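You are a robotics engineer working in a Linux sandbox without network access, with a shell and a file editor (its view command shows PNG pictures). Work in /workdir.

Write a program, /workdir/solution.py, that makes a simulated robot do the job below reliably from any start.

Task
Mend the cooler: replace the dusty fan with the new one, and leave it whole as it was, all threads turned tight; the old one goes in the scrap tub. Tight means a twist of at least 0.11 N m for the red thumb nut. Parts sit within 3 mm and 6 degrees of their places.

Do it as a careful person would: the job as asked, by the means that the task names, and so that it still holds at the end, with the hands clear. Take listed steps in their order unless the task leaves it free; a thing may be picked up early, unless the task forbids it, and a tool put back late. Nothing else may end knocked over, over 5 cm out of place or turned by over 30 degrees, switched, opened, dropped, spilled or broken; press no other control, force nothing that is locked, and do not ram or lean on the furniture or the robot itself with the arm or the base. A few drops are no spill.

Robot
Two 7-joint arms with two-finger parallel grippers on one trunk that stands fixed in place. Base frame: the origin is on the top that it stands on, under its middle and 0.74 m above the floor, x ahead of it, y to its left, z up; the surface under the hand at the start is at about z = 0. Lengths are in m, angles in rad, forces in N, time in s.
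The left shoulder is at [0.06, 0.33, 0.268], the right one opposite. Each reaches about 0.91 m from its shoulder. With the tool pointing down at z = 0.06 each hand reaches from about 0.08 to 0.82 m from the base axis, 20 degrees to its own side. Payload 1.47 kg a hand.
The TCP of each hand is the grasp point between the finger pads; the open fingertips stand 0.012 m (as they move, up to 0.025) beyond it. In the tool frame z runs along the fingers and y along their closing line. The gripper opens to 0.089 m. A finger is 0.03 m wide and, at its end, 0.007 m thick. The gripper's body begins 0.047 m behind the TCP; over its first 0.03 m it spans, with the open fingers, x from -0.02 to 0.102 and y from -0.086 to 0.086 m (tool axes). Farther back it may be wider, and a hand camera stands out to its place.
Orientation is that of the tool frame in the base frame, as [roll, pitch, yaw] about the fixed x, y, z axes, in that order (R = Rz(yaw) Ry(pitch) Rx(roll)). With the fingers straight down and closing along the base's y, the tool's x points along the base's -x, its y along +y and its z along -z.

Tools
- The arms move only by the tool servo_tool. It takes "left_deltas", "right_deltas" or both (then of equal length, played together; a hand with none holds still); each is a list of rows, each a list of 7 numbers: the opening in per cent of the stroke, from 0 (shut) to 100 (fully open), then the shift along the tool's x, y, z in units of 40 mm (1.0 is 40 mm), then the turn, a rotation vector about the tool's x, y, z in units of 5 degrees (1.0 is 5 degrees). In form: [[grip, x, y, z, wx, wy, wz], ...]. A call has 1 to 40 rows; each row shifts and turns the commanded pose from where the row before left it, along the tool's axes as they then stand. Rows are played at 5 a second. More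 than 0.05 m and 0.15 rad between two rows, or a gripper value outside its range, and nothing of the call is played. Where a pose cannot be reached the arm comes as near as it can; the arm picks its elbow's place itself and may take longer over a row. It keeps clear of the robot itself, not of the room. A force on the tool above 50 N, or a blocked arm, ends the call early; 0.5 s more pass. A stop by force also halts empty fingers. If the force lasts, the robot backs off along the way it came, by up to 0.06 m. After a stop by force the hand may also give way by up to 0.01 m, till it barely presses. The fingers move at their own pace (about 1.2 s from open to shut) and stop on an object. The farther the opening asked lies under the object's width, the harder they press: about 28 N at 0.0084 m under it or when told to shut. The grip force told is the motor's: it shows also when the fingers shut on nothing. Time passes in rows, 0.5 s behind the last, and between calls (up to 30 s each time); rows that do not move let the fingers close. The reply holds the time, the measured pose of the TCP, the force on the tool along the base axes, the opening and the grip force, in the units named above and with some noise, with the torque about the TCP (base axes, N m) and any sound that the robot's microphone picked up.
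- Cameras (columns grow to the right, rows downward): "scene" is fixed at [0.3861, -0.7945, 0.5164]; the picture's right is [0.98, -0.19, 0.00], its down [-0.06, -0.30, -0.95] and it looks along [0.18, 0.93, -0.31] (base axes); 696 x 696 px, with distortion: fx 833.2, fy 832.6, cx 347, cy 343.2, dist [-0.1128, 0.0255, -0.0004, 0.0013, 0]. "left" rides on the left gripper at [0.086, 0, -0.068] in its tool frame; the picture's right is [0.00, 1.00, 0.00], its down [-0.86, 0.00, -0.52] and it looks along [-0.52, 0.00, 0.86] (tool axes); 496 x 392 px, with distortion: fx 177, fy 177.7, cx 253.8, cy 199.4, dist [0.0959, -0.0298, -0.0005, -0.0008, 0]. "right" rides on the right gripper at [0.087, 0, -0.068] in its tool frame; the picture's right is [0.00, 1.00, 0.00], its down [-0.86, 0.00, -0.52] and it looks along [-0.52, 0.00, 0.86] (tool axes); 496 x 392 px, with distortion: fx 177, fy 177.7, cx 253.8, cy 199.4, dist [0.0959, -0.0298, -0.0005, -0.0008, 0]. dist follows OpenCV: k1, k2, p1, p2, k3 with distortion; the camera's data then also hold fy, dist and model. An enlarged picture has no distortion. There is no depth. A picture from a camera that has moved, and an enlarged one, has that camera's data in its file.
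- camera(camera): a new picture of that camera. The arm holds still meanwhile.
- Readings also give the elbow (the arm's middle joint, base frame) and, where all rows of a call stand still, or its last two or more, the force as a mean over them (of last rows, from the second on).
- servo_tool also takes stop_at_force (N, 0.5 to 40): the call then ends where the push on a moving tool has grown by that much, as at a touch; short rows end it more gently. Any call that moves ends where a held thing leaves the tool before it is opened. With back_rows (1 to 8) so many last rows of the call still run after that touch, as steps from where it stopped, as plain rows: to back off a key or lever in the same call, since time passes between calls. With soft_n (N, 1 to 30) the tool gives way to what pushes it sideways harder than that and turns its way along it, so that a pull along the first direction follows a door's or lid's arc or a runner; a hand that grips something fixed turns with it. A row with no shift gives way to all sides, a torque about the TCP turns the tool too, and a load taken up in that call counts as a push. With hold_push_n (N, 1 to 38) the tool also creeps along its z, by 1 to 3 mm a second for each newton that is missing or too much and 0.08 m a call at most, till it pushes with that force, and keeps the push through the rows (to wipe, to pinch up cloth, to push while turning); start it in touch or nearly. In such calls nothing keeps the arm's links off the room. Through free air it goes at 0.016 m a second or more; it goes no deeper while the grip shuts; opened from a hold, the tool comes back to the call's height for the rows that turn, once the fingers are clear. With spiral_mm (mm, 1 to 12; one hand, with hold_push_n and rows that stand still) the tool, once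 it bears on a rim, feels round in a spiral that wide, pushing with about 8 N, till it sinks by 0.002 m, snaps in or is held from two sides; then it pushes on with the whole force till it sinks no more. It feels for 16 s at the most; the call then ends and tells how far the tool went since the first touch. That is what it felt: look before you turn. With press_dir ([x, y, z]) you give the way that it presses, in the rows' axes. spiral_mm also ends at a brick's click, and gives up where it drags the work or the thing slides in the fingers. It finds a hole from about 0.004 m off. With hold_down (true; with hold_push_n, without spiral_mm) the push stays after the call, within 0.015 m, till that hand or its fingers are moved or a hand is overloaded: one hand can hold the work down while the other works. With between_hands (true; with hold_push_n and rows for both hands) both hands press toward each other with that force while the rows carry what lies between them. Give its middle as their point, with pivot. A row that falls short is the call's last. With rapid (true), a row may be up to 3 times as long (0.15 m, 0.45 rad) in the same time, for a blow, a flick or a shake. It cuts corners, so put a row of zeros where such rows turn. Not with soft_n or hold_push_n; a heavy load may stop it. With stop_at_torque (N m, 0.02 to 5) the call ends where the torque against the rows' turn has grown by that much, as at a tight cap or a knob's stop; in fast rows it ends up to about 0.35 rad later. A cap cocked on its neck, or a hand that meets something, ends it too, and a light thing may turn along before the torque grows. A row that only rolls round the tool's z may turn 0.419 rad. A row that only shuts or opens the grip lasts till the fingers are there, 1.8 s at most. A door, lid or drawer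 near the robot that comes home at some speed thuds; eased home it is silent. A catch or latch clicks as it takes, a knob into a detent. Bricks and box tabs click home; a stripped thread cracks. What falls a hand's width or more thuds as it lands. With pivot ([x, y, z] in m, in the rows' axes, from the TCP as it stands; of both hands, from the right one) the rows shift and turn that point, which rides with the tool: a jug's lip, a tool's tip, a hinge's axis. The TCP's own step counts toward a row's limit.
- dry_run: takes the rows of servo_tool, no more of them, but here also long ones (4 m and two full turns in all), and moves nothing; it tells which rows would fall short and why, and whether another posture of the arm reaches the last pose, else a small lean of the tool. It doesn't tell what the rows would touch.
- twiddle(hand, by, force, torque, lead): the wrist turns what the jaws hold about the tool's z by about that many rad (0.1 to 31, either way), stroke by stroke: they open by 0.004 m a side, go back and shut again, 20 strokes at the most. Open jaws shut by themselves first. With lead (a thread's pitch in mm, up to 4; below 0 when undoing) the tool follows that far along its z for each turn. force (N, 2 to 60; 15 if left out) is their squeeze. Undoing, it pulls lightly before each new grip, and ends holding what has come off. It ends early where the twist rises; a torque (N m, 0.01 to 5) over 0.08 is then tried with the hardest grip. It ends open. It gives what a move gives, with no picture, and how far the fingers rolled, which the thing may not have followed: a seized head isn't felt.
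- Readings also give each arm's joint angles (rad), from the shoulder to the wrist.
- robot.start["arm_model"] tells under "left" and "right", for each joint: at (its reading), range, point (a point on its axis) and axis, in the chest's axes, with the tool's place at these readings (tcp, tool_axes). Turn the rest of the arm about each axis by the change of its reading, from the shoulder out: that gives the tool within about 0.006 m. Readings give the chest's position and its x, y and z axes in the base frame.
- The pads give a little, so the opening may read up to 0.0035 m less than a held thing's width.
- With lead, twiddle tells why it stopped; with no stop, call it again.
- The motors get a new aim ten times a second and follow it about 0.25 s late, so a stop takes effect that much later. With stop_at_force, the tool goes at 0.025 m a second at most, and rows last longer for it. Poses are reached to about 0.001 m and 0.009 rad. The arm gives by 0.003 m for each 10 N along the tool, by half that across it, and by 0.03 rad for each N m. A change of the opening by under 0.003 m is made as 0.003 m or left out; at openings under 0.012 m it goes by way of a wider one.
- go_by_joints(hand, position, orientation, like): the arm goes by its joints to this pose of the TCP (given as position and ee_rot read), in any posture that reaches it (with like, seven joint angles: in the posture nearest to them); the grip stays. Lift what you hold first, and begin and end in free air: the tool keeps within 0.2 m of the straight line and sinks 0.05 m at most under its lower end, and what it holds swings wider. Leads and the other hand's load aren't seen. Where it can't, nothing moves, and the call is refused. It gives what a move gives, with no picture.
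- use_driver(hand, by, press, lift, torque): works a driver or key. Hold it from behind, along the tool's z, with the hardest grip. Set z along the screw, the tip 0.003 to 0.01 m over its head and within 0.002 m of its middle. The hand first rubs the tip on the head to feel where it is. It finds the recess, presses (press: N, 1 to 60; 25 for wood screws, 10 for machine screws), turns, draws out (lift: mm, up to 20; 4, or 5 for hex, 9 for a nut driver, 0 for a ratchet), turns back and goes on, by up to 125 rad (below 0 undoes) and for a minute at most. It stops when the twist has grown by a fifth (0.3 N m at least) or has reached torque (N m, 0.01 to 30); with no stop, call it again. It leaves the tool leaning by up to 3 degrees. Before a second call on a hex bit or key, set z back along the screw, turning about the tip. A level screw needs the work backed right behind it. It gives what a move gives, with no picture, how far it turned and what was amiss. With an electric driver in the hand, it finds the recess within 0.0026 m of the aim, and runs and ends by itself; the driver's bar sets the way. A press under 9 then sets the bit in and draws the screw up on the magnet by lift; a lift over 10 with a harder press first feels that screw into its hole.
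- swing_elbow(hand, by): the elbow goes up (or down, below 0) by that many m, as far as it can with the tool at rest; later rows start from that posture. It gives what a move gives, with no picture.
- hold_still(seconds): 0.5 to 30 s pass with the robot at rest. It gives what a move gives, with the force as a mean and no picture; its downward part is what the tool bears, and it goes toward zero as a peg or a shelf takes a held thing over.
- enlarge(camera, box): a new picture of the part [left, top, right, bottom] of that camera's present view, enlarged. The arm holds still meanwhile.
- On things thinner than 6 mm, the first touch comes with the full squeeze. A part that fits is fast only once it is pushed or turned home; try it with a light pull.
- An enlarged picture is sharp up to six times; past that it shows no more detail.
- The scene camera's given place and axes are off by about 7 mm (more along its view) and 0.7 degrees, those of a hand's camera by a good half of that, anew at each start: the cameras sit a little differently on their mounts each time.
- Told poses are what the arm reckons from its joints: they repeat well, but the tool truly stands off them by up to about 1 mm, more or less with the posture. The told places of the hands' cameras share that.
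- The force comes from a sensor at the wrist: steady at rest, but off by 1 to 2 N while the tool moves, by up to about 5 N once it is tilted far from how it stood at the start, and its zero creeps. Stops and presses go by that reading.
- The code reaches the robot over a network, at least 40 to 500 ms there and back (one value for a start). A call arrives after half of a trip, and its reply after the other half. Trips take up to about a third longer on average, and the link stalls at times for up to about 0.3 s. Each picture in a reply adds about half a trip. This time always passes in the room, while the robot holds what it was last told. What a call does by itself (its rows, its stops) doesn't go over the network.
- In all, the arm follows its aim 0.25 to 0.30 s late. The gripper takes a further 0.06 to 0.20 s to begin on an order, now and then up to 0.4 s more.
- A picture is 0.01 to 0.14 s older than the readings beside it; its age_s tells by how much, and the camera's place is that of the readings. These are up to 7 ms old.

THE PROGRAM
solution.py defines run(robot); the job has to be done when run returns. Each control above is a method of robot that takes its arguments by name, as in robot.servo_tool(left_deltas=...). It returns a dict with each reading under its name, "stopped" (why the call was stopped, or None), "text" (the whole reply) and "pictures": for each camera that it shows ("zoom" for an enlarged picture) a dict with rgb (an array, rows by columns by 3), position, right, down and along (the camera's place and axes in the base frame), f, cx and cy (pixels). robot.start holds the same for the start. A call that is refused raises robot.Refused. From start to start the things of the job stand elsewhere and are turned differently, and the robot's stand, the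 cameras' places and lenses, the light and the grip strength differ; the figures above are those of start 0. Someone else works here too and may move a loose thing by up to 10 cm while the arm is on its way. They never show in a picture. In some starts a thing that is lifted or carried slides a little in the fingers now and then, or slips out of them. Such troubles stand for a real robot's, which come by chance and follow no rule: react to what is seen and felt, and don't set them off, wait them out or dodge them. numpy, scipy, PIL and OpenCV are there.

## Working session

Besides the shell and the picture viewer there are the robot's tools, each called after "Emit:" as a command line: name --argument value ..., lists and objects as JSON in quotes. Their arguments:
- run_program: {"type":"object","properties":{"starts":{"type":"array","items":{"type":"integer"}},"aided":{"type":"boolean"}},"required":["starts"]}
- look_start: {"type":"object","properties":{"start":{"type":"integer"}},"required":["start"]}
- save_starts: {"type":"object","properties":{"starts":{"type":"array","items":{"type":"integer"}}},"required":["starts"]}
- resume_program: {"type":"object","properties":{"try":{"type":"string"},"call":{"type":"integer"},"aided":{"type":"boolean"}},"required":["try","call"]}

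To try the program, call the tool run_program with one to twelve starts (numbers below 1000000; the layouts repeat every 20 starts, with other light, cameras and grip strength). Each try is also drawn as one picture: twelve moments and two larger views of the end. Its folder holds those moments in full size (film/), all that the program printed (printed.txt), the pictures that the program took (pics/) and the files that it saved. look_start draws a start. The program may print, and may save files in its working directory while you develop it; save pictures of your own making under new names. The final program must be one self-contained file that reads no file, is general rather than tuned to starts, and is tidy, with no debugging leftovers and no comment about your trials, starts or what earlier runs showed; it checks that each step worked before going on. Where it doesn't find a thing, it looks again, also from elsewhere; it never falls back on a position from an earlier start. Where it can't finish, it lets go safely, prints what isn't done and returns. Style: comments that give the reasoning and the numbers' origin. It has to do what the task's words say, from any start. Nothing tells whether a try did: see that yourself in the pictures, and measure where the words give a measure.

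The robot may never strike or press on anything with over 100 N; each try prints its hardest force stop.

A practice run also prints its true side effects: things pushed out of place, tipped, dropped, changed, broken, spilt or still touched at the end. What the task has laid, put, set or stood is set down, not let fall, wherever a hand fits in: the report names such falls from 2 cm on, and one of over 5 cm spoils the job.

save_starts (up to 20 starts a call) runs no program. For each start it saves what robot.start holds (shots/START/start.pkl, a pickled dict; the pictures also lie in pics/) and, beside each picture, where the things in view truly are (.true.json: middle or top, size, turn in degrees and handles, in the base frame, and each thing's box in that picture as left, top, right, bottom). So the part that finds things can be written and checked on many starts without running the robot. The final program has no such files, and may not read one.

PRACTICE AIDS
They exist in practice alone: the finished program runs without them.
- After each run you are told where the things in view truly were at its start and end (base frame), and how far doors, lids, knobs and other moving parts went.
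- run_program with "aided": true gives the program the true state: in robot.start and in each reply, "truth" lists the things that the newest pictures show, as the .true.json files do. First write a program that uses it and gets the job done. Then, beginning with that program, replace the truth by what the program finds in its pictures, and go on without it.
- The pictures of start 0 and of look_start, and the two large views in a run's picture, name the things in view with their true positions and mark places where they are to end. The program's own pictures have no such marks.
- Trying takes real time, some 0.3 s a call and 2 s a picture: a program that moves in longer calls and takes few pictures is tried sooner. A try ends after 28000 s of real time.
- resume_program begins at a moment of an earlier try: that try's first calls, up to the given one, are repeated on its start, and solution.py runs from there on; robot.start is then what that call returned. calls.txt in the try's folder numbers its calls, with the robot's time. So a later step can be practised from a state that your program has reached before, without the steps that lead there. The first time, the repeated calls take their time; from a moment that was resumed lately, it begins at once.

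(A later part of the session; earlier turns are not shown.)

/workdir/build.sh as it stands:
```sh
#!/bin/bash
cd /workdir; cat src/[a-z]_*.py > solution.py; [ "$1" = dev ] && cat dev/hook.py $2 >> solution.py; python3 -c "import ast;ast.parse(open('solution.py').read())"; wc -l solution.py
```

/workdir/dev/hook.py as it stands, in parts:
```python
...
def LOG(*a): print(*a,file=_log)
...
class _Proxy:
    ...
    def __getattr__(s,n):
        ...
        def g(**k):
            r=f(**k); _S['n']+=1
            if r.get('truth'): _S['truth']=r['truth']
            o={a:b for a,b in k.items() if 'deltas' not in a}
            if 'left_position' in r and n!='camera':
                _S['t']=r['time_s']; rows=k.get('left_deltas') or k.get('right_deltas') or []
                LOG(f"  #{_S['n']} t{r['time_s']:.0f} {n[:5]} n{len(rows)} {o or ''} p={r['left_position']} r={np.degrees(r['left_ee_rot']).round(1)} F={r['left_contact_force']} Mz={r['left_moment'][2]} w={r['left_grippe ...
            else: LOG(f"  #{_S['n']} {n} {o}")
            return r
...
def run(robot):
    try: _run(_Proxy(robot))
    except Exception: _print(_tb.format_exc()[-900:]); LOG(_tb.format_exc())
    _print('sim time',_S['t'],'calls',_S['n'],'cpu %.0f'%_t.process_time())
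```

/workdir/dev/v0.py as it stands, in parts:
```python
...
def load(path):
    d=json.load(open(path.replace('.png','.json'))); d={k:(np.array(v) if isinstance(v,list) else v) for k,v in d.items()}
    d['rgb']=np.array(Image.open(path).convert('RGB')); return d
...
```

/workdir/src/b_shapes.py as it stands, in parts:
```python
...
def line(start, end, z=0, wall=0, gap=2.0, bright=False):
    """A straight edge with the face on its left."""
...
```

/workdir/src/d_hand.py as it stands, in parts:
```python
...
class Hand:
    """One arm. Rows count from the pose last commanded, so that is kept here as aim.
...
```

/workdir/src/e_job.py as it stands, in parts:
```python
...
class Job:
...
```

Emit:
run_program --starts '[100,101,103,104,105,106,107,108,109,110,112,113]' --aided true

```text
start 100: the program ran to its end; ended at 962 s after 267 calls; force stops 0; side effects: none; picture: runs/020_start100/film.png
truly, at the start (base frame, m): dummy load middle [0.502, 0.3, 0.053], turned 4.0 degrees; new fan middle [0.455, 0.136, 0.021], turned -37.0 degrees; blue dust filter middle [0.502, 0.303, 0.082], turned 4.0 degrees; white finger guard middle [0.502, 0.303, 0.09], turned 4.0 degrees; red thumb nut middle [0.479, 0.276, 0.1], turned 4.0 degrees; red thumb nut middle [0.525, 0.33, 0.1], turned 4.0 degrees; dusty fan middle [0.502, 0.303, 0.066], turned 4.0 degrees; scrap tub top [0.715, 0.422, 0.012], turned 45.0 degrees; cooler leaflet middle [0.387, 0.584, 0.133], turned 35.0 degrees; cooler project board middle [0.556, 0.291, 0.004], turned 45.0 degrees; yellow banana plug middle [0.14, 0.02, 0.007], turned 45.0 degrees
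truly, at the end (base frame, m): dummy load middle [0.5, 0.297, 0.053], turned 7.0 degrees; new fan middle [0.5, 0.301, 0.065], turned 7.0 degrees; blue dust filter middle [0.5, 0.301, 0.082], turned 7.0 degrees; white finger guard middle [0.5, 0.301, 0.09], turned 7.0 degrees; red thumb nut middle [0.478, 0.272, 0.1], turned 159.0 degrees; red thumb nut middle [0.521, 0.328, 0.1], turned -111.0 degrees; dusty fan middle [0.716, 0.422, 0.025], turned 45.0 degrees; scrap tub top [0.715, 0.422, 0.012], turned 45.0 degrees; cooler project board middle [0.556, 0.291, 0.004], turned 45.0 degrees; cooler leaflet middle [0.387, 0.584, 0.133], turned 35.0 degrees; scrap tub middle [0.715, 0.422, 0.022], turned 45.0 degrees
Trying again: the hand did not get where it was sent (stopped in row 1 (left hand): the held thing left the tool; the commanded pose is now the measured one).
Trying again: the first thumb nut slipped out of the fingers.
The cooler is mended.
sim time 961.5 calls 267 cpu 17

start 101: the program ran to its end; ended at 940 s after 255 calls; force stops 0; side effects: none; picture: runs/020_start101/film.png
truly, at the start (base frame, m): dummy load middle [0.563, 0.277, 0.053], turned 62.0 degrees; new fan middle [0.408, 0.062, 0.021], turned 118.0 degrees; blue dust filter middle [0.561, 0.278, 0.082], turned 62.0 degrees; white finger guard middle [0.561, 0.278, 0.09], turned 62.0 degrees; red thumb nut middle [0.571, 0.244, 0.1], turned 62.0 degrees; red thumb nut middle [0.55, 0.312, 0.1], turned 62.0 degrees; dusty fan middle [0.561, 0.278, 0.066], turned 62.0 degrees; scrap tub top [0.701, 0.413, 0.012], turned 46.0 degrees; cooler leaflet middle [0.336, 0.545, 0.133], turned 57.0 degrees; cooler project board middle [0.543, 0.281, 0.004],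 turned 46.0 degrees; scrap tub middle [0.701, 0.413, 0.022], turned 46.0 degrees
truly, at the end (base frame, m): dummy load middle [0.557, 0.273, 0.053], turned 64.0 degrees; new fan middle [0.554, 0.274, 0.065], turned 154.0 degrees; blue dust filter middle [0.554, 0.274, 0.082], turned 64.0 degrees; white finger guard middle [0.554, 0.274, 0.09], turned 64.0 degrees; red thumb nut middle [0.565, 0.24, 0.1], turned 154.0 degrees; red thumb nut middle [0.543, 0.307, 0.1], turned -146.0 degrees; dusty fan middle [0.701, 0.414, 0.025], turned 46.0 degrees; scrap tub top [0.701, 0.413, 0.012], turned 46.0 degrees; cooler project board middle [0.543, 0.281, 0.004], turned 46.0 degrees; cooler leaflet middle [0.336, 0.549, 0.133], turned 56.0 degrees; scrap tub middle [0.701, 0.413, 0.022], turned 46.0 degrees
Trying again: the dust filter slipped out of the fingers.
The cooler is mended.
sim time 939.6 calls 255 cpu 16

start 103: the program ran to its end; ended at 842 s after 229 calls; force stops 0; side effects: none; picture: runs/020_start103/film.png
truly, at the start (base frame, m): dummy load middle [0.593, 0.208, 0.053], turned 51.0 degrees; new fan middle [0.447, 0.235, 0.021], turned -141.0 degrees; blue dust filter middle [0.591, 0.21, 0.082], turned 51.0 degrees; white finger guard middle [0.591, 0.21, 0.09], turned 51.0 degrees; red thumb nut middle [0.595, 0.174, 0.1], turned 51.0 degrees; red thumb nut middle [0.587, 0.245, 0.1], turned 51.0 degrees; dusty fan middle [0.591, 0.21, 0.066], turned 51.0 degrees; scrap tub top [0.547, 0.418, 0.012], turned -50.0 degrees; cooler leaflet middle [0.4, 0.567, 0.133], turned 42.0 degrees; scrap tub middle [0.547, 0.418, 0.022], turned -50.0 degrees; cooler project board middle [0.552, 0.297, 0.004], turned 47.0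 degrees
truly, at the end (base frame, m): dummy load middle [0.592, 0.214, 0.053], turned 48.0 degrees; new fan middle [0.59, 0.217, 0.065], turned -132.0 degrees; blue dust filter middle [0.59, 0.216, 0.082], turned 48.0 degrees; white finger guard middle [0.59, 0.216, 0.09], turned 48.0 degrees; red thumb nut middle [0.592, 0.181, 0.1], turned 67.0 degrees; red thumb nut middle [0.588, 0.252, 0.1], turned 94.0 degrees; dusty fan middle [0.548, 0.416, 0.025], turned 130.0 degrees; cooler project board middle [0.552, 0.297, 0.004], turned 47.0 degrees; scrap tub middle [0.547, 0.418, 0.022], turned -50.0 degrees; cooler leaflet middle [0.381, 0.581, 0.133], turned 37.0 degrees
The cooler is mended.
sim time 842.3 calls 229 cpu 11

start 104: the program ran to its end; ended at 916 s after 230 calls; force stops 0; side effects: none; picture: runs/020_start104/film.png
truly, at the start (base frame, m): dummy load middle [0.509, 0.239, 0.053], turned 62.0 degrees; new fan middle [0.446, 0.375, 0.021], turned 79.0 degrees; blue dust filter middle [0.506, 0.241, 0.082], turned 62.0 degrees; white finger guard middle [0.506, 0.241, 0.09], turned 62.0 degrees; red thumb nut middle [0.517, 0.207, 0.1], turned 62.0 degrees; red thumb nut middle [0.496, 0.274, 0.1], turned 62.0 degrees; dusty fan middle [0.506, 0.241, 0.066], turned 62.0 degrees; scrap tub top [0.669, 0.403, 0.012], turned 45.0 degrees; cooler leaflet middle [0.332, 0.546, 0.133], turned 43.0 degrees; cooler project board middle [0.511, 0.271, 0.004], turned 45.0 degrees; scrap tub middle [0.669, 0.403, 0.022], turned 45.0 degrees
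truly, at the end (base frame, m): dummy load middle [0.507, 0.238, 0.053], turned 60.0 degrees; new fan middle [0.505, 0.239, 0.065], turned 60.0 degrees; blue dust filter middle [0.504, 0.24, 0.082], turned 60.0 degrees; white finger guard middle [0.504, 0.24, 0.09], turned 60.0 degrees; red thumb nut middle [0.513, 0.206, 0.1], turned -90.0 degrees; red thumb nut middle [0.495, 0.274, 0.1], turned -115.0 degrees; dusty fan middle [0.668, 0.403, 0.025], turned 45.0 degrees; scrap tub top [0.669, 0.403, 0.012], turned 45.0 degrees; cooler project board middle [0.511, 0.271, 0.004], turned 45.0 degrees; cooler leaflet middle [0.332, 0.546, 0.133], turned 43.0 degrees; scrap tub middle [0.669, 0.403, 0.022], turned 45.0 degrees
The cooler is mended.
sim time 916.3 calls 230 cpu 15

start 105: the program ran to its end; ended at 922 s after 243 calls; force stops 0; side effects: none; picture: runs/020_start105/film.png
truly, at the start (base frame, m): dummy load middle [0.564, 0.308, 0.053], turned 48.0 degrees; new fan middle [0.399, 0.211, 0.021], turned -91.0 degrees; blue dust filter middle [0.562, 0.311, 0.082], turned 48.0 degrees; white finger guard middle [0.562, 0.311, 0.09], turned 48.0 degrees; red thumb nut middle [0.564, 0.275, 0.1], turned 48.0 degrees; red thumb nut middle [0.56, 0.346, 0.1], turned 48.0 degrees; dusty fan middle [0.562, 0.311, 0.066], turned 48.0 degrees; scrap tub top [0.707, 0.446, 0.012], turned 45.0 degrees; cooler leaflet middle [0.352, 0.572, 0.133], turned 39.0 degrees; cooler project board middle [0.548, 0.315, 0.004], turned 45.0 degrees; yellow banana plug middle [0.14, 0.02, 0.007], turned 45.0 degrees; scrap tub middle [0.707, 0.446, 0.022], turned 45.0 degrees
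truly, at the end (base frame, m): dummy load middle [0.561, 0.308, 0.053], turned 50.0 degrees; new fan middle [0.559, 0.31, 0.065], turned -130.0 degrees; blue dust filter middle [0.559, 0.309, 0.082], turned 49.0 degrees; white finger guard middle [0.559, 0.31, 0.09], turned 49.0 degrees; red thumb nut middle [0.561, 0.274, 0.1], turned -47.0 degrees; red thumb nut middle [0.556, 0.345, 0.1], turned -168.0 degrees; dusty fan middle [0.707, 0.446, 0.025], turned 45.0 degrees; scrap tub top [0.707, 0.446, 0.012], turned 45.0 degrees; cooler project board middle [0.548, 0.315, 0.004], turned 45.0 degrees; cooler leaflet middle [0.352, 0.572, 0.133], turned 39.0 degrees; scrap tub middle [0.707, 0.446, 0.022], turned 45.0 degrees
The cooler is mended.
sim time 921.6 calls 243 cpu 16

start 106: the program ran to its end; ended at 896 s after 236 calls; force stops 0; side effects: none; picture: runs/020_start106/film.png
truly, at the start (base frame, m): dummy load middle [0.492, 0.297, 0.053], turned 63.0 degrees; new fan middle [0.531, 0.142, 0.021], turned -92.0 degrees; blue dust filter middle [0.489, 0.298, 0.082], turned 63.0 degrees; white finger guard middle [0.489, 0.298, 0.09], turned 63.0 degrees; red thumb nut middle [0.5, 0.264, 0.1], turned 63.0 degrees; red thumb nut middle [0.478, 0.332, 0.1], turned 63.0 degrees; dusty fan middle [0.489, 0.298, 0.066], turned 63.0 degrees; scrap tub top [0.701, 0.426, 0.012], turned 45.0 degrees; cooler leaflet middle [0.301, 0.516, 0.133], turned 42.0 degrees; cooler project board middle [0.543, 0.294, 0.004], turned 45.0 degrees; scrap tub middle [0.701, 0.426, 0.022], turned 45.0 degrees; yellow banana plug middle [0.14, 0.02, 0.007], turned 45.0 degrees
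truly, at the end (base frame, m): dummy load middle [0.49, 0.297, 0.053], turned 64.0 degrees; new fan middle [0.487, 0.299, 0.065], turned -116.0 degrees; blue dust filter middle [0.487, 0.299, 0.082], turned 64.0 degrees; white finger guard middle [0.487, 0.298, 0.09], turned 64.0 degrees; red thumb nut middle [0.498, 0.265, 0.1], turned -119.0 degrees; red thumb nut middle [0.476, 0.332, 0.1], turned 8.0 degrees; dusty fan middle [0.701, 0.426, 0.025], turned 45.0 degrees; scrap tub top [0.701, 0.426, 0.012], turned 45.0 degrees; cooler project board middle [0.543, 0.294, 0.004], turned 45.0 degrees; cooler leaflet middle [0.301, 0.516, 0.133], turned 42.0 degrees; scrap tub middle [0.701, 0.426, 0.022], turned 45.0 degrees
The cooler is mended.
sim time 895.8 calls 236 cpu 14

start 107: the program ran to its end; ended at 919 s after 234 calls; force stops 0; side effects: none; picture: runs/020_start107/film.png
truly, at the start (base frame, m): dummy load middle [0.524, 0.345, 0.053], turned 96.0 degrees; new fan middle [0.421, 0.111, 0.021], turned -100.0 degrees; blue dust filter middle [0.521, 0.344, 0.082], turned 96.0 degrees; white finger guard middle [0.521, 0.344, 0.09], turned 96.0 degrees; red thumb nut middle [0.548, 0.322, 0.1], turned 96.0 degrees; red thumb nut middle [0.493, 0.367, 0.1], turned 96.0 degrees; dusty fan middle [0.521, 0.344, 0.066], turned 96.0 degrees; scrap tub top [0.697, 0.419, 0.012], turned 43.0 degrees; cooler leaflet middle [0.314, 0.527, 0.133], turned 52.0 degrees; cooler project board middle [0.534, 0.293, 0.004], turned 43.0 degrees; scrap tub middle [0.697, 0.419, 0.022], turned 43.0 degrees
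truly, at the end (base frame, m): dummy load middle [0.522, 0.344, 0.053], turned 96.0 degrees; new fan middle [0.52, 0.344, 0.065], turned -84.0 degrees; blue dust filter middle [0.52, 0.344, 0.082], turned 96.0 degrees; white finger guard middle [0.52, 0.344, 0.09], turned 96.0 degrees; red thumb nut middle [0.547, 0.322, 0.1], turned -51.0 degrees; red thumb nut middle [0.492, 0.367, 0.1], turned -81.0 degrees; dusty fan middle [0.698, 0.42, 0.025], turned 133.0 degrees; scrap tub top [0.697, 0.419, 0.012], turned 43.0 degrees; cooler project board middle [0.534, 0.293, 0.004], turned 43.0 degrees; cooler leaflet middle [0.314, 0.527, 0.133], turned 52.0 degrees; scrap tub middle [0.697, 0.419, 0.022], turned 43.0 degrees
The cooler is mended.
sim time 919.1 calls 234 cpu 14

start 108: the program ran to its end; ended at 973 s after 236 calls; force stops 0; side effects: none; picture: runs/020_start108/film.png
truly, at the start (base frame, m): dummy load middle [0.557, 0.231, 0.053], turned 49.0 degrees; new fan middle [0.423, 0.303, 0.021], turned -62.0 degrees; blue dust filter middle [0.555, 0.233, 0.082], turned 49.0 degrees; white finger guard middle [0.555, 0.233, 0.09], turned 49.0 degrees; red thumb nut middle [0.557, 0.198, 0.1], turned 49.0 degrees; red thumb nut middle [0.553, 0.268, 0.1], turned 49.0 degrees; dusty fan middle [0.555, 0.233, 0.066], turned 49.0 degrees; scrap tub top [0.699, 0.419, 0.012], turned 46.0 degrees; cooler leaflet middle [0.353, 0.553, 0.133], turned 46.0 degrees; yellow banana plug middle [0.14, 0.02, 0.007], turned 45.0 degrees; cooler project board middle [0.543, 0.285, 0.004], turned 46.0 degrees
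truly, at the end (base frame, m): dummy load middle [0.552, 0.23, 0.053], turned 51.0 degrees; new fan middle [0.55, 0.231, 0.065], turned -39.0 degrees; blue dust filter middle [0.55, 0.231, 0.082], turned 51.0 degrees; white finger guard middle [0.55, 0.231, 0.09], turned 51.0 degrees; red thumb nut middle [0.554, 0.196, 0.1], turned 158.0 degrees; red thumb nut middle [0.546, 0.267, 0.1], turned 22.0 degrees; dusty fan middle [0.699, 0.419, 0.025], turned 46.0 degrees; scrap tub top [0.699, 0.419, 0.012], turned 46.0 degrees; cooler project board middle [0.543, 0.285, 0.004], turned 46.0 degrees; scrap tub middle [0.699, 0.419, 0.022], turned 46.0 degrees; cooler leaflet middle [0.353, 0.553, 0.133], turned 46.0 degrees
The cooler is mended.
sim time 973.0 calls 236 cpu 14

start 109: the program ran to its end; ended at 884 s after 235 calls; force stops 0; side effects: none; picture: runs/020_start109/film.png
truly, at the start (base frame, m): dummy load middle [0.479, 0.32, 0.053], turned 38.0 degrees; new fan middle [0.479, 0.142, 0.021], turned 129.0 degrees; blue dust filter middle [0.477, 0.322, 0.082], turned 38.0 degrees; white finger guard middle [0.477, 0.322, 0.09], turned 38.0 degrees; red thumb nut middle [0.473, 0.287, 0.1], turned 38.0 degrees; red thumb nut middle [0.481, 0.357, 0.1], turned 38.0 degrees; dusty fan middle [0.477, 0.322, 0.066], turned 38.0 degrees; scrap tub top [0.713, 0.428, 0.012], turned 44.0 degrees; cooler leaflet middle [0.317, 0.527, 0.133], turned 44.0 degrees; cooler project board middle [0.552, 0.3, 0.004], turned 44.0 degrees; yellow banana plug middle [0.14, 0.02, 0.007], turned 45.0 degrees; scrap tub middle [0.713, 0.428, 0.022], turned 44.0 degrees
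truly, at the end (base frame, m): dummy load middle [0.472, 0.318, 0.053], turned 41.0 degrees; new fan middle [0.47, 0.321, 0.065], turned 131.0 degrees; blue dust filter middle [0.47, 0.32, 0.082], turned 41.0 degrees; white finger guard middle [0.469, 0.321, 0.09], turned 41.0 degrees; red thumb nut middle [0.467, 0.285, 0.1], turned -175.0 degrees; red thumb nut middle [0.472, 0.356, 0.1], turned 129.0 degrees; dusty fan middle [0.712, 0.428, 0.025], turned 44.0 degrees; scrap tub top [0.713, 0.428, 0.012], turned 44.0 degrees; cooler leaflet middle [0.301, 0.539, 0.133], turned 39.0 degrees; cooler project board middle [0.552, 0.299, 0.004], turned 44.0 degrees; scrap tub middle [0.713, 0.428, 0.022], turned 44.0 degrees
The cooler is mended.
sim time 883.6 calls 235 cpu 15

start 110: the program ran to its end; ended at 921 s after 243 calls; force stops 0; side effects: none; picture: runs/020_start110/film.png
truly, at the start (base frame, m): dummy load middle [0.504, 0.337, 0.053], turned 52.0 degrees; new fan middle [0.364, 0.272, 0.021], turned -66.0 degrees; blue dust filter middle [0.502, 0.339, 0.082], turned 52.0 degrees; white finger guard middle [0.502, 0.339, 0.09], turned 52.0 degrees; red thumb nut middle [0.506, 0.304, 0.1], turned 52.0 degrees; red thumb nut middle [0.498, 0.374, 0.1], turned 52.0 degrees; dusty fan middle [0.502, 0.339, 0.066], turned 52.0 degrees; scrap tub top [0.685, 0.394, 0.012], turned 45.0 degrees; cooler leaflet middle [0.325, 0.496, 0.133], turned 46.0 degrees; cooler project board middle [0.525, 0.264, 0.004], turned 45.0 degrees
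truly, at the end (base frame, m): dummy load middle [0.504, 0.337, 0.053], turned 52.0 degrees; new fan middle [0.502, 0.338, 0.065], turned -38.0 degrees; blue dust filter middle [0.502, 0.338, 0.082], turned 52.0 degrees; white finger guard middle [0.502, 0.338, 0.09], turned 52.0 degrees; red thumb nut middle [0.506, 0.304, 0.1], turned -109.0 degrees; red thumb nut middle [0.497, 0.374, 0.1], turned -141.0 degrees; dusty fan middle [0.686, 0.394, 0.025], turned 45.0 degrees; scrap tub top [0.685, 0.394, 0.012], turned 45.0 degrees; cooler leaflet middle [0.322, 0.504, 0.133], turned 44.0 degrees; cooler project board middle [0.525, 0.264, 0.004], turned 45.0 degrees; scrap tub middle [0.685, 0.394, 0.022], turned 45.0 degrees
The cooler is mended.
sim time 921.0 calls 243 cpu 16

start 112: the program ran to its end; ended at 696 s after 264 calls; force stops 0; side effects: none; picture: runs/020_start112/film.png
truly, at the start (base frame, m): dummy load middle [0.489, 0.286, 0.053], turned 27.0 degrees; new fan middle [0.459, 0.097, 0.021], turned -107.0 degrees; blue dust filter middle [0.487, 0.288, 0.082], turned 27.0 degrees; white finger guard middle [0.487, 0.288, 0.09], turned 27.0 degrees; red thumb nut middle [0.476, 0.255, 0.1], turned 27.0 degrees; red thumb nut middle [0.499, 0.322, 0.1], turned 27.0 degrees; dusty fan middle [0.487, 0.288, 0.066], turned 27.0 degrees; scrap tub top [0.687, 0.427, 0.012], turned 45.0 degrees; cooler leaflet middle [0.293, 0.52, 0.133], turned 46.0 degrees; cooler project board middle [0.529, 0.295, 0.004], turned 45.0 degrees; scrap tub middle [0.687, 0.427, 0.022], turned 45.0 degrees
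truly, at the end (base frame, m): dummy load middle [0.488, 0.285, 0.053], turned 27.0 degrees; new fan middle [0.487, 0.288, 0.066], turned -63.0 degrees; blue dust filter middle [0.521, 0.382, 0.016], turned 21.0 degrees; white finger guard middle [0.345, 0.142, 0.012], turned 27.0 degrees; red thumb nut middle [0.36, 0.228, 0.014], turned 18.0 degrees; red thumb nut middle [0.523, 0.168, 0.014], turned 35.0 degrees; dusty fan middle [0.687, 0.427, 0.025], turned 45.0 degrees; scrap tub top [0.687, 0.427, 0.012], turned 45.0 degrees; cooler leaflet middle [0.293, 0.52, 0.133], turned 46.0 degrees; cooler project board middle [0.529, 0.295, 0.004], turned 45.0 degrees; scrap tub middle [0.687, 0.427, 0.022], turned 45.0 degrees
Trying again: the dust filter slipped out of the fingers.
Trying again: the dust filter does not stay where it is seen.
Trying again: the dust filter does not stay where it is seen.
Trying again: the dust filter does not stay where it is seen.
Trying again: the dust filter does not stay where it is seen.
Trying again: the dust filter does not stay where it is seen.
Stopped: it went wrong too often. Not done: fit the dust filter; fit the finger guard; screw on the first thumb nut; screw on the second thumb nut; tighten the first thumb nut; tighten the second thumb nut; check the cooler.
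sim time 696.4 calls 264 cpu 21

start 113: the program ran to its end; ended at 872 s after 227 calls; force stops 0; side effects: none; picture: runs/020_start113/film.png
truly, at the start (base frame, m): dummy load middle [0.539, 0.183, 0.053], turned 53.0 degrees; new fan middle [0.417, 0.248, 0.021], turned -67.0 degrees; blue dust filter middle [0.537, 0.185, 0.082], turned 53.0 degrees; white finger guard middle [0.537, 0.185, 0.09], turned 53.0 degrees; red thumb nut middle [0.541, 0.15, 0.1], turned 53.0 degrees; red thumb nut middle [0.532, 0.22, 0.1], turned 53.0 degrees; dusty fan middle [0.537, 0.185, 0.066], turned 53.0 degrees; scrap tub top [0.527, 0.418, 0.012], turned -71.0 degrees; cooler leaflet middle [0.374, 0.552, 0.133], turned 43.0 degrees; scrap tub middle [0.527, 0.418, 0.022], turned -71.0 degrees; cooler project board middle [0.514, 0.27, 0.004], turned 43.0 degrees; yellow banana plug middle [0.14, 0.02, 0.007], turned 45.0 degrees
truly, at the end (base frame, m): dummy load middle [0.537, 0.184, 0.053], turned 54.0 degrees; new fan middle [0.535, 0.186, 0.065], turned -36.0 degrees; blue dust filter middle [0.535, 0.186, 0.082], turned 54.0 degrees; white finger guard middle [0.535, 0.186, 0.09], turned 54.0 degrees; red thumb nut middle [0.54, 0.151, 0.1], turned 67.0 degrees; red thumb nut middle [0.529, 0.221, 0.1], turned 159.0 degrees; dusty fan middle [0.529, 0.418, 0.025], turned 109.0 degrees; cooler project board middle [0.514, 0.27, 0.004], turned 43.0 degrees; scrap tub middle [0.527, 0.418, 0.022], turned -71.0 degrees; cooler leaflet middle [0.374, 0.552, 0.133], turned 43.0 degrees
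The cooler is mended.
sim time 871.9 calls 227 cpu 10
```

```bash
cd /workdir; for s in 101 103 109 110 104 106; do echo == $s; head -12 runs/020_start$s/log.txt | grep "#[1-5] " | cut -c1-150 | sed 's/servo //; s/ Mz.*//'; done; python3 -c "
from PIL import Image, ImageDraw
import glob
out=Image.new('RGB',(4*400,3*400))
for k,r in enumerate(('103','109','110')):
  fs=sorted(glob.glob('runs/020_start%s/film/*.png'%r))
  for i,j in enumerate((0,1,2,11)):
    f=fs[j]; im=Image.open(f).convert('RGB'); c=im.crop((120,0,520,400))
    d=ImageDraw.Draw(c); d.text((2,2),r+' '+f.split('/')[-1],fill='red')
    out.paste(c,(i*400,k*400))
out.save('view/leaf.png')"
```

```text
== 101
  #1 t1 n1  p=[0.4102, 0.4925, 0.2764] r=[-180.     0.  -179.9] F=[-0.1, -0.1, 0.1]
  #2 t2 n2  p=[0.4096, 0.4928, 0.33] r=[-180.     0.1 -179.9] F=[0.1, -0.1, 0.0]
  #3 t5 n12  p=[0.41, 0.4927, 0.3299] r=[-180.     0.  -179.9] F=[0.2, -0.2, 0.1]
  #4 t8 n9  p=[0.5398, 0.2765, 0.3305] r=[ 179.9   -0.1 -179.8] F=[-0.1, 0.3, -0.2]
  #5 t15 n32  p=[0.54, 0.2757, 0.299] r=[-180.    -0.1  -43.4] F=[-0.1, 0.0, -0.3]
== 103
  #1 t1 n1  p=[0.3911, 0.34, 0.3223] r=[180.   0. 180.] F=[0.0, 0.0, 0.0]
  #2 t2 n1  p=[0.391, 0.34, 0.3299] r=[180.   0. 180.] F=[-0.1, 0.2, 0.0]
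  #3 t5 n11  p=[0.391, 0.3401, 0.3298] r=[180.   0. 180.] F=[-0.1, 0.2, -0.1]
  #4 t7 n6  p=[0.5484, 0.2925, 0.3301] r=[ 180.    -0.1 -179.9] F=[0.1, 0.5, 0.2]
  #5 t12 n20  p=[0.5479, 0.2922, 0.2994] r=[179.7   0.  -43.4] F=[-0.1, 0.4, 0.0]
== 109
  #1 t1 n2  p=[0.4021, 0.4623, 0.3279] r=[180.   -0.1 179.9] F=[0.0, 0.1, -0.2]
  #2 t2 n1  p=[0.4022, 0.4624, 0.3302] r=[180.    0.  179.9] F=[0.4, -0.3, -0.1]
  #3 t5 n11  p=[0.4022, 0.4623, 0.3299] r=[180.   -0.1 179.9] F=[0.2, -0.1, -0.2]
  #4 t7 n8  p=[0.5441, 0.3037, 0.33] r=[180.   -0.1 180. ] F=[0.1, -0.1, 0.1]
  #5 t14 n32  p=[0.5441, 0.3041, 0.2988] r=[-180.     0.1  -45.1] F=[0.1, -0.2, 0.0]
== 110
  #1 t1 n1  p=[0.3501, 0.5412, 0.371] r=[ 180.    -0.1 -180. ] F=[0.2, 0.0, 0.2]
  #2 t2 n1  p=[0.3501, 0.5412, 0.371] r=[ 180.    -0.1 -180. ] F=[0.0, -0.1, -0.1]
  #3 t5 n13  p=[0.3501, 0.5411, 0.371] r=[ 180.    -0.1 -180. ] F=[-0.3, 0.0, 0.0]
  #4 t8 n11  p=[0.5197, 0.2638, 0.3305] r=[-179.9   -0.1 -180. ] F=[0.2, -0.3, -0.1]
  #5 t16 n32  p=[0.52, 0.2644, 0.2993] r=[-179.9    0.1  -45.2] F=[-0.1, 0.1, -0.1]
== 104
  #1 t1 n1  p=[0.3616, 0.392, 0.3183] r=[179.8   0.  179.9] F=[0.0, -0.2, -0.1]
  #2 t2 n1  p=[0.3612, 0.3919, 0.33] r=[179.8   0.1 179.9] F=[0.0, -0.1, -0.1]
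  #3 t6 n11  p=[0.3613, 0.3917, 0.3298] r=[179.8   0.  179.9] F=[0.0, 0.0, 0.2]
  #4 t8 n7  p=[0.5087, 0.2724, 0.3302] r=[179.7  -0.1 179.9] F=[0.1, -0.5, 0.7]
  #5 t15 n32  p=[0.5086, 0.2717, 0.2988] r=[179.9   0.1 -45. ] F=[-0.1, -0.1, 0.3]
== 106
  #1 t1 n3  p=[0.3996, 0.5012, 0.2872] r=[-180.    0.  180.] F=[0.0, 0.0, 0.1]
  #2 t2 n2  p=[0.3989, 0.5006, 0.3298] r=[-180.     0.1 -179.9] F=[0.1, -0.3, 0.2]
  #3 t6 n12  p=[0.3991, 0.5006, 0.3296] r=[-180.    0.  180.] F=[0.2, -0.1, 0.0]
  #4 t8 n9  p=[0.5201, 0.2673, 0.3298] r=[-180.    -0.1  180. ] F=[-0.2, -0.3, 0.0]
  #5 t16 n32  p=[0.5205, 0.268, 0.2985] r=[-179.8    0.1  -43.3] F=[-0.1, -0.1, 0.0]
```

View /workdir/view/leaf.png

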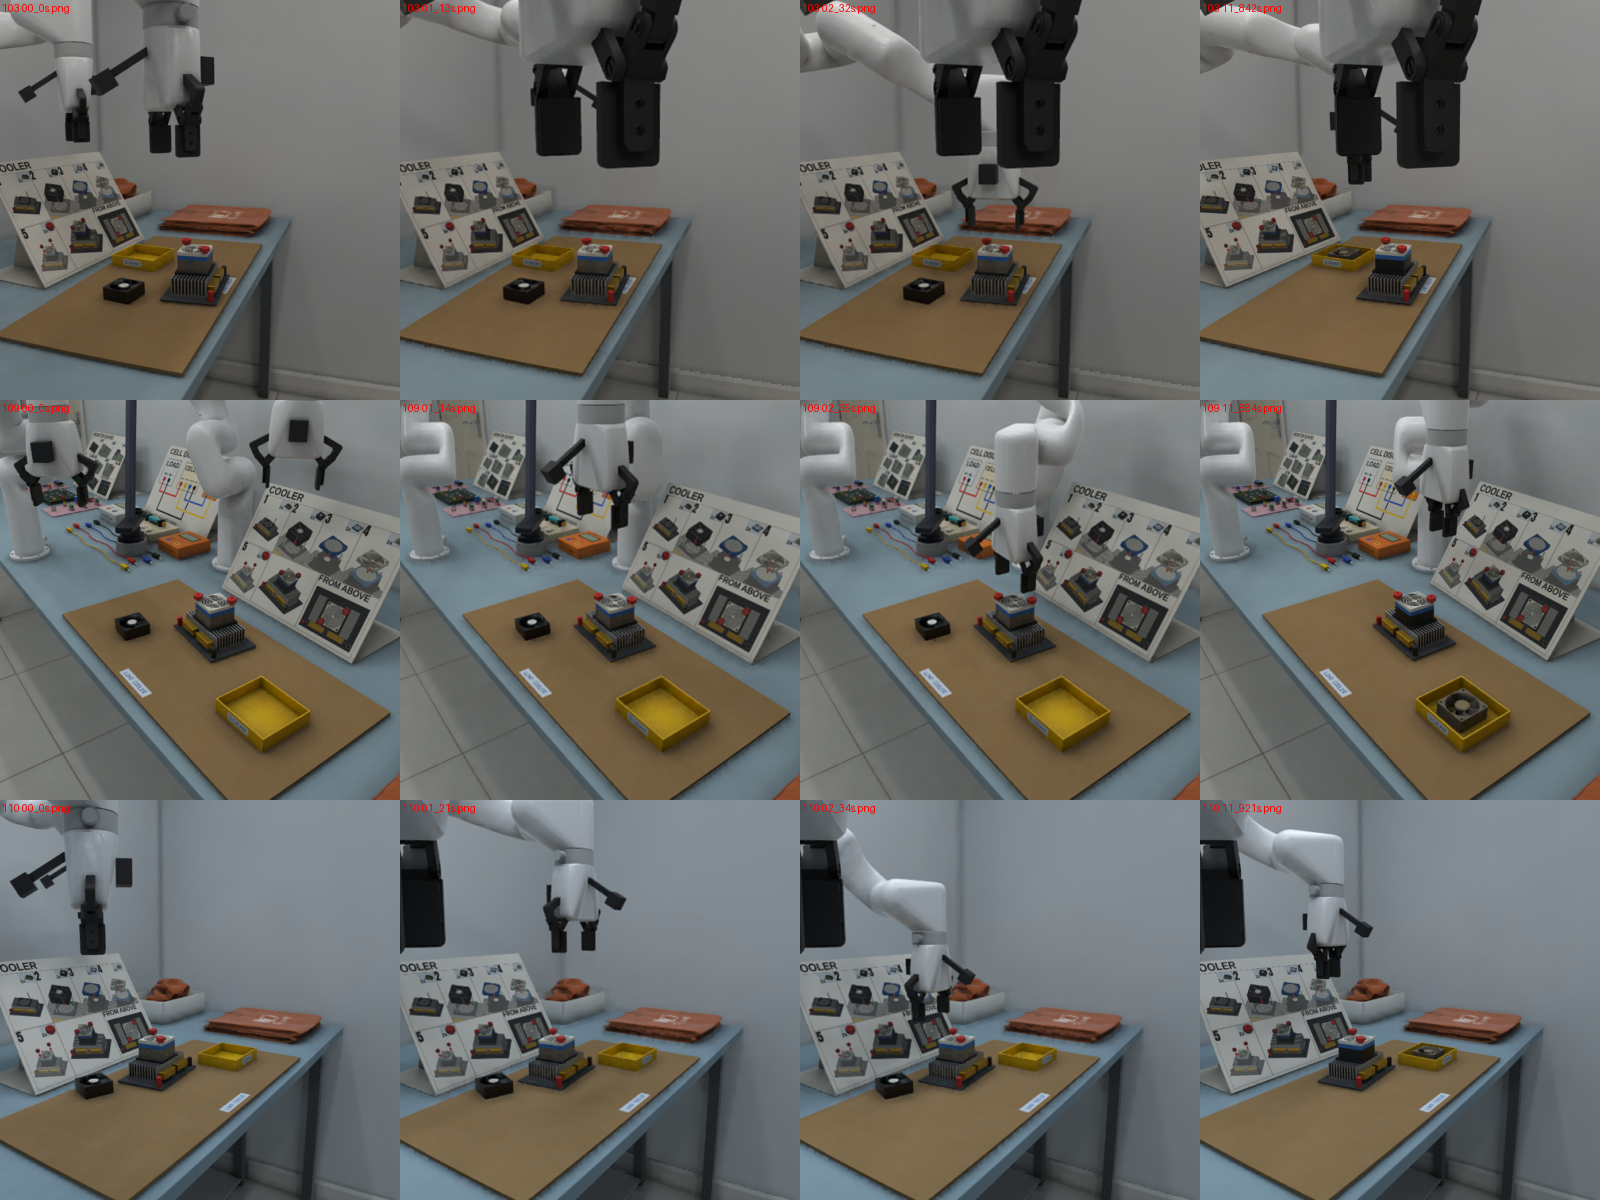

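```bash
cd /workdir; python3 -c "
from PIL import Image, ImageDraw
import glob
out=Image.new('RGB',(6*240,4*240))
for k,(r,box) in enumerate((('103',(120,140,280,300)),('109',(320,60,480,220)))):
  fs=sorted(glob.glob('runs/020_start%s/film/*.png'%r))
  for i,f in enumerate(fs):
    im=Image.open(f).convert('RGB'); c=im.crop(box).resize((240,240),Image.LANCZOS)
    d=ImageDraw.Draw(c); d.text((2,2),r+' '+f.split('/')[-1],fill='red'); x=(75,32)[k]; d.line((x,0,x,240),fill='red'); y=(222,192)[k]; d.line((0,y,240,y),fill='red')
    out.paste(c,(i%6*240,(i//6+2*k)*240))
out.save('view/leaf.png')"
```

```text
(no output)
```

View /workdir/view/leaf.png

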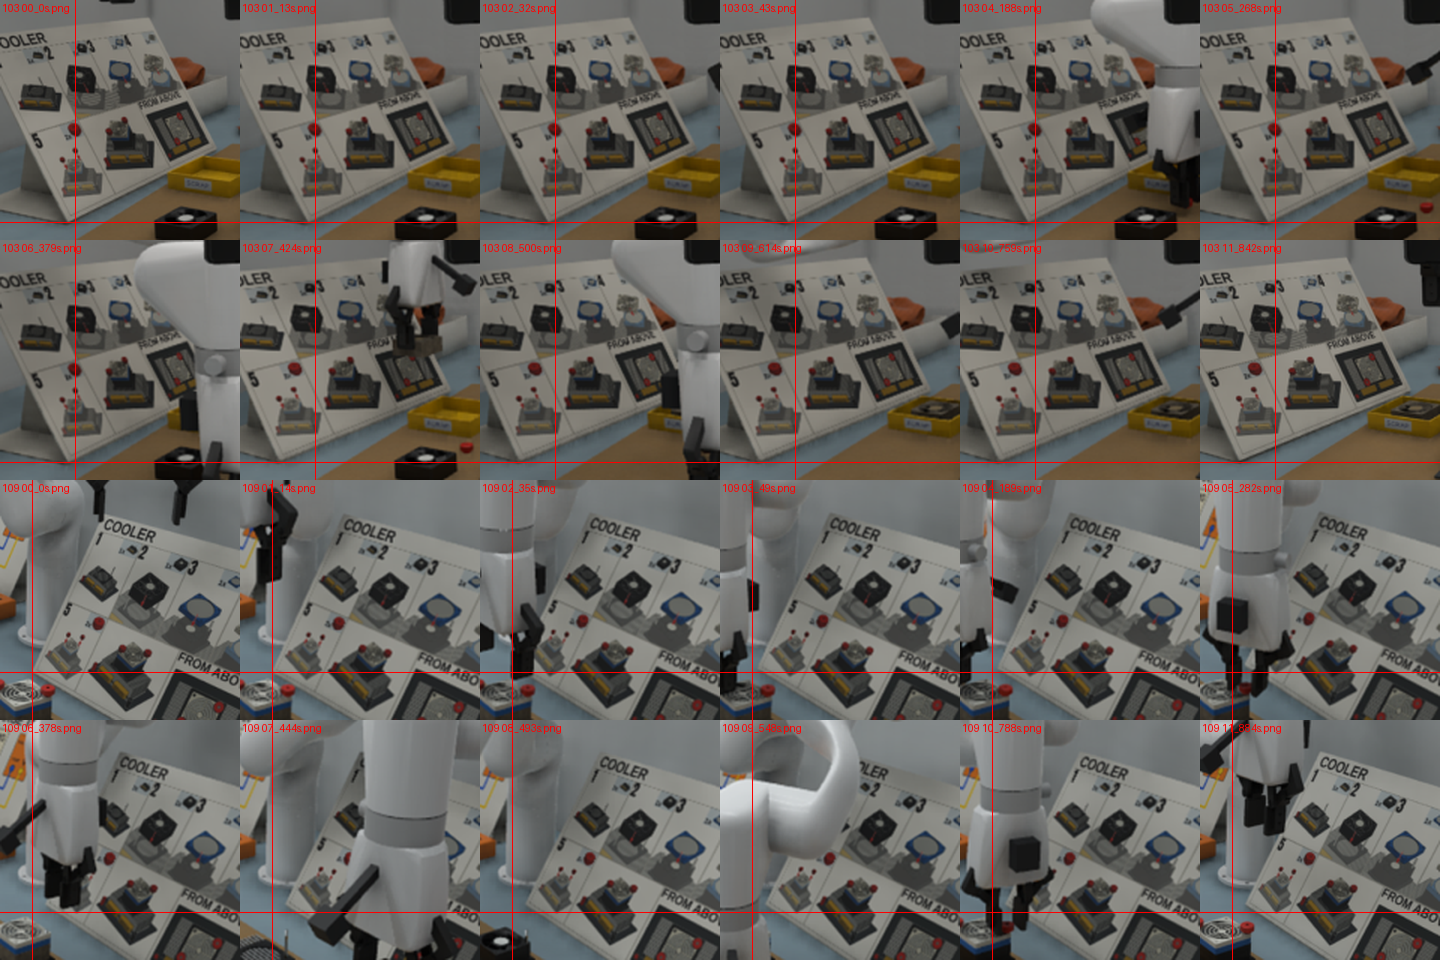

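```bash
cd /workdir; cat > dev/x_leaf.py <<'E'

_pl=Hand.play
_L={'last':None,'rec':[]}
def _pl2(s,poses,**k):
    r=_pl(s,poses,**k)
    if s.side=='left' and len(poses)>3:
        c=s.robot._r.camera(camera='scene'); t=[t for t in c['truth'] if t['name']=='cooler leaflet']
        if t:
            v=(t[0]['centre'],t[0]['yaw']); _L['rec'].append((_S['n'],_S['t'],c['left_joint angles'],c['left_position'],c['left_elbow'],v))
            if v!=_L['last']: LOG('LEAF',v,'joints',c['left_joint angles'],'elbow',c['left_elbow'])
            _L['last']=v
            _pk.dump(_L['rec'],open('rec.pkl','wb'))
    return r
Hand.play=_pl2
_plan=Job.plan
Job.plan=lambda s:_plan(s)[:10]
E
./build.sh dev dev/x_leaf.py; python3 -c "
import pickle; s=pickle.load(open('shots/3/start.pkl','rb')); import pprint; pprint.pprint(s['arm_model']['left'],width=170)"
```

```text
1233 solution.py
{'at': [-0.99274, -0.60685, 0.5599, 2.0916, 0.30805, 1.58092, 2.62759],
 'axis': [[0.0, 0.0, -1.0],
          [-0.8375, 0.5464, 0.0],
          [0.3116, 0.4777, -0.8214],
          [-0.4713, 0.8283, 0.3029],
          [-0.8708, -0.4916, -0.0104],
          [-0.4916, 0.8708, -0.0003],
          [-0.0004, 0.0001, 1.0]],
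 'point': [[0.06, 0.33, 0.0],
           [0.06, 0.33, 0.0],
           [-0.0313, 0.19, 0.2407],
           [0.012, 0.2054, 0.2661],
           [0.3211, 0.353, 0.3435],
           [0.3211, 0.353, 0.3435],
           [0.3873, 0.3903, 0.2465]],
 'range': [[-3.05433, 3.05433], [-2.02458, 2.05949], [-3.05433, 3.05433], [-0.05236, 3.15905], [-3.05433, 3.05433], [-1.65806, 3.10669], [-3.05433, 3.05433]],
 'slides': [False, False, False, False, False, False, False],
 'tcp': [0.3874, 0.3903, 0.0967],
 'tool_axes': [[-1.0, 0.0, -0.0004], [0.0, 1.0, -0.0001], [0.0004, -0.0001, -1.0]]}
```

Emit:
run_program --starts '[103,109,11]' --aided true

```text
start 103: the program ran to its end; ended at 7 s after 5 calls; force stops 0; side effects: none; picture: runs/021_start103/film.png
truly, at the start (base frame, m): dummy load middle [0.593, 0.208, 0.053], turned 51.0 degrees; new fan middle [0.447, 0.235, 0.021], turned -141.0 degrees; blue dust filter middle [0.591, 0.21, 0.082], turned 51.0 degrees; white finger guard middle [0.591, 0.21, 0.09], turned 51.0 degrees; red thumb nut middle [0.595, 0.174, 0.1], turned 51.0 degrees; red thumb nut middle [0.587, 0.245, 0.1], turned 51.0 degrees; dusty fan middle [0.591, 0.21, 0.066], turned 51.0 degrees; scrap tub top [0.547, 0.418, 0.012], turned -50.0 degrees; cooler leaflet middle [0.4, 0.567, 0.133], turned 42.0 degrees; scrap tub middle [0.547, 0.418, 0.022], turned -50.0 degrees; cooler project board middle [0.552, 0.297, 0.004], turned 47.0 degrees
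truly, at the end (base frame, m): dummy load middle [0.593, 0.208, 0.053], turned 51.0 degrees; new fan middle [0.447, 0.235, 0.021], turned -141.0 degrees; blue dust filter middle [0.591, 0.21, 0.082], turned 51.0 degrees; white finger guard middle [0.591, 0.21, 0.09], turned 51.0 degrees; red thumb nut middle [0.595, 0.174, 0.1], turned 51.0 degrees; red thumb nut middle [0.587, 0.245, 0.1], turned 51.0 degrees; dusty fan middle [0.591, 0.21, 0.066], turned 51.0 degrees; scrap tub top [0.547, 0.418, 0.012], turned -50.0 degrees; cooler project board middle [0.552, 0.297, 0.004], turned 47.0 degrees; scrap tub middle [0.547, 0.418, 0.022], turned -50.0 degrees; cooler leaflet middle [0.4, 0.567, 0.133], turned 42.0 degrees
^^^^^^^^^
  File "solution.py", line 1147, in run
    job.attempt(*steps[0][1:])
    ~~~~~~~~~~~^^^^^^^^^^^^^^^
  File "solution.py", line 1129, in attempt
    return step(*arguments)
  File "solution.py", line 682, in find_work_area
    self.hand.move(flat(*self.board[:2, 3], SURVEY_Z + 0.03, yaw_of(self.hand.aim)) @ FINGERS_DOWN)
    ~~~~~~~~~~~~~~^^^^^^^^^^^^^^^^^^^^^^^^^^^^^^^^^^^^^^^^^^^^^^^^^^^^^^^^^^^^^^^^^^^^^^^^^^^^^^^^^
  File "solution.py", line 520, in move
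    return self.play(self.path(self.aim, goal, step), **options)
           ~~~~~~~~~^^^^^^^^^^^^^^^^^^^^^^^^^^^^^^^^^^^^^^^^^^^^
  File "solution.py", line 1226, in _pl2
    v=(t[0]['centre'],t[0]['yaw']); _L['rec'].append((_S['n'],_S['t'],c['left_joint angles'],c['left_position'],c['left_elbow'],v))
                                                                      ~^^^^^^^^^^^^^^^^^^^^^
KeyError: 'left_joint angles'

sim time 6.7 calls 4 cpu 0

start 109: the program ran to its end; ended at 7 s after 5 calls; force stops 0; side effects: none; picture: runs/021_start109/film.png
truly, at the start (base frame, m): dummy load middle [0.479, 0.32, 0.053], turned 38.0 degrees; new fan middle [0.479, 0.142, 0.021], turned 129.0 degrees; blue dust filter middle [0.477, 0.322, 0.082], turned 38.0 degrees; white finger guard middle [0.477, 0.322, 0.09], turned 38.0 degrees; red thumb nut middle [0.473, 0.287, 0.1], turned 38.0 degrees; red thumb nut middle [0.481, 0.357, 0.1], turned 38.0 degrees; dusty fan middle [0.477, 0.322, 0.066], turned 38.0 degrees; scrap tub top [0.713, 0.428, 0.012], turned 44.0 degrees; cooler leaflet middle [0.317, 0.527, 0.133], turned 44.0 degrees; cooler project board middle [0.552, 0.3, 0.004], turned 44.0 degrees; yellow banana plug middle [0.14, 0.02, 0.007], turned 45.0 degrees; scrap tub middle [0.713, 0.428, 0.022], turned 44.0 degrees
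truly, at the end (base frame, m): dummy load middle [0.479, 0.32, 0.053], turned 38.0 degrees; new fan middle [0.479, 0.142, 0.021], turned 129.0 degrees; blue dust filter middle [0.477, 0.322, 0.082], turned 38.0 degrees; white finger guard middle [0.477, 0.322, 0.09], turned 38.0 degrees; red thumb nut middle [0.473, 0.287, 0.1], turned 38.0 degrees; red thumb nut middle [0.481, 0.357, 0.1], turned 38.0 degrees; dusty fan middle [0.477, 0.322, 0.066], turned 38.0 degrees; scrap tub top [0.713, 0.428, 0.012], turned 44.0 degrees; cooler project board middle [0.552, 0.3, 0.004], turned 44.0 degrees; scrap tub middle [0.713, 0.428, 0.022], turned 44.0 degrees; cooler leaflet middle [0.317, 0.527, 0.133], turned 44.0 degrees
^^^^^^^^^
  File "solution.py", line 1147, in run
    job.attempt(*steps[0][1:])
    ~~~~~~~~~~~^^^^^^^^^^^^^^^
  File "solution.py", line 1129, in attempt
    return step(*arguments)
  File "solution.py", line 682, in find_work_area
    self.hand.move(flat(*self.board[:2, 3], SURVEY_Z + 0.03, yaw_of(self.hand.aim)) @ FINGERS_DOWN)
    ~~~~~~~~~~~~~~^^^^^^^^^^^^^^^^^^^^^^^^^^^^^^^^^^^^^^^^^^^^^^^^^^^^^^^^^^^^^^^^^^^^^^^^^^^^^^^^^
  File "solution.py", line 520, in move
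    return self.play(self.path(self.aim, goal, step), **options)
           ~~~~~~~~~^^^^^^^^^^^^^^^^^^^^^^^^^^^^^^^^^^^^^^^^^^^^
  File "solution.py", line 1226, in _pl2
    v=(t[0]['centre'],t[0]['yaw']); _L['rec'].append((_S['n'],_S['t'],c['left_joint angles'],c['left_position'],c['left_elbow'],v))
                                                                      ~^^^^^^^^^^^^^^^^^^^^^
KeyError: 'left_joint angles'

sim time 7.3 calls 4 cpu 0

start 11: the program ran to its end; ended at 8 s after 5 calls; force stops 0; side effects: none; picture: runs/021_start11/film.png
truly, at the start (base frame, m): dummy load middle [0.52, 0.35, 0.053], turned 46.0 degrees; new fan middle [0.397, 0.13, 0.021], turned -117.0 degrees; blue dust filter middle [0.518, 0.352, 0.082], turned 46.0 degrees; white finger guard middle [0.518, 0.352, 0.09], turned 46.0 degrees; red thumb nut middle [0.519, 0.317, 0.1], turned 46.0 degrees; red thumb nut middle [0.517, 0.387, 0.1], turned 46.0 degrees; dusty fan middle [0.518, 0.352, 0.066], turned 46.0 degrees; scrap tub top [0.597, 0.216, 0.012], turned 127.0 degrees; cooler leaflet middle [0.334, 0.513, 0.133], turned 44.0 degrees; cooler project board middle [0.575, 0.322, 0.004], turned 46.0 degrees; yellow banana plug middle [0.14, 0.02, 0.007], turned 45.0 degrees; scrap tub middle [0.597, 0.216, 0.022], turned 127.0 degrees; red banana plug middle [0.091, 0.027, 0.007], turned 45.0 degrees; blue banana plug middle [0.079, 0.072, 0.007], turned 45.0 degrees
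truly, at the end (base frame, m): dummy load middle [0.52, 0.35, 0.053], turned 46.0 degrees; new fan middle [0.397, 0.13, 0.021], turned -117.0 degrees; blue dust filter middle [0.518, 0.352, 0.082], turned 46.0 degrees; white finger guard middle [0.518, 0.352, 0.09], turned 46.0 degrees; red thumb nut middle [0.519, 0.317, 0.1], turned 46.0 degrees; red thumb nut middle [0.517, 0.387, 0.1], turned 46.0 degrees; dusty fan middle [0.518, 0.352, 0.066], turned 46.0 degrees; scrap tub top [0.597, 0.216, 0.012], turned 127.0 degrees; cooler project board middle [0.575, 0.322, 0.004], turned 46.0 degrees; scrap tub middle [0.597, 0.216, 0.022], turned 127.0 degrees; cooler leaflet middle [0.332, 0.518, 0.133], turned 43.0 degrees
^^^^^^^^^
  File "solution.py", line 1147, in run
    job.attempt(*steps[0][1:])
    ~~~~~~~~~~~^^^^^^^^^^^^^^^
  File "solution.py", line 1129, in attempt
    return step(*arguments)
  File "solution.py", line 682, in find_work_area
    self.hand.move(flat(*self.board[:2, 3], SURVEY_Z + 0.03, yaw_of(self.hand.aim)) @ FINGERS_DOWN)
    ~~~~~~~~~~~~~~^^^^^^^^^^^^^^^^^^^^^^^^^^^^^^^^^^^^^^^^^^^^^^^^^^^^^^^^^^^^^^^^^^^^^^^^^^^^^^^^^
  File "solution.py", line 520, in move
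    return self.play(self.path(self.aim, goal, step), **options)
           ~~~~~~~~~^^^^^^^^^^^^^^^^^^^^^^^^^^^^^^^^^^^^^^^^^^^^
  File "solution.py", line 1226, in _pl2
    v=(t[0]['centre'],t[0]['yaw']); _L['rec'].append((_S['n'],_S['t'],c['left_joint angles'],c['left_position'],c['left_elbow'],v))
                                                                      ~^^^^^^^^^^^^^^^^^^^^^
KeyError: 'left_joint angles'

sim time 8.0 calls 4 cpu 0
```

```bash
cd /workdir; sed -i "s/_S\['t'\]=r\['time_s'\];/_S['t']=r['time_s']; _S['r']=r;/" dev/hook.py; sed -i "s/c\['left_/_S['r']['left_/g" dev/x_leaf.py; sed -i "s/_print(_tb.format_exc()\[-900:\])/_print(_tb.format_exc()[-300:])/" dev/hook.py; ./build.sh dev dev/x_leaf.py
```

```text
1233 solution.py
```

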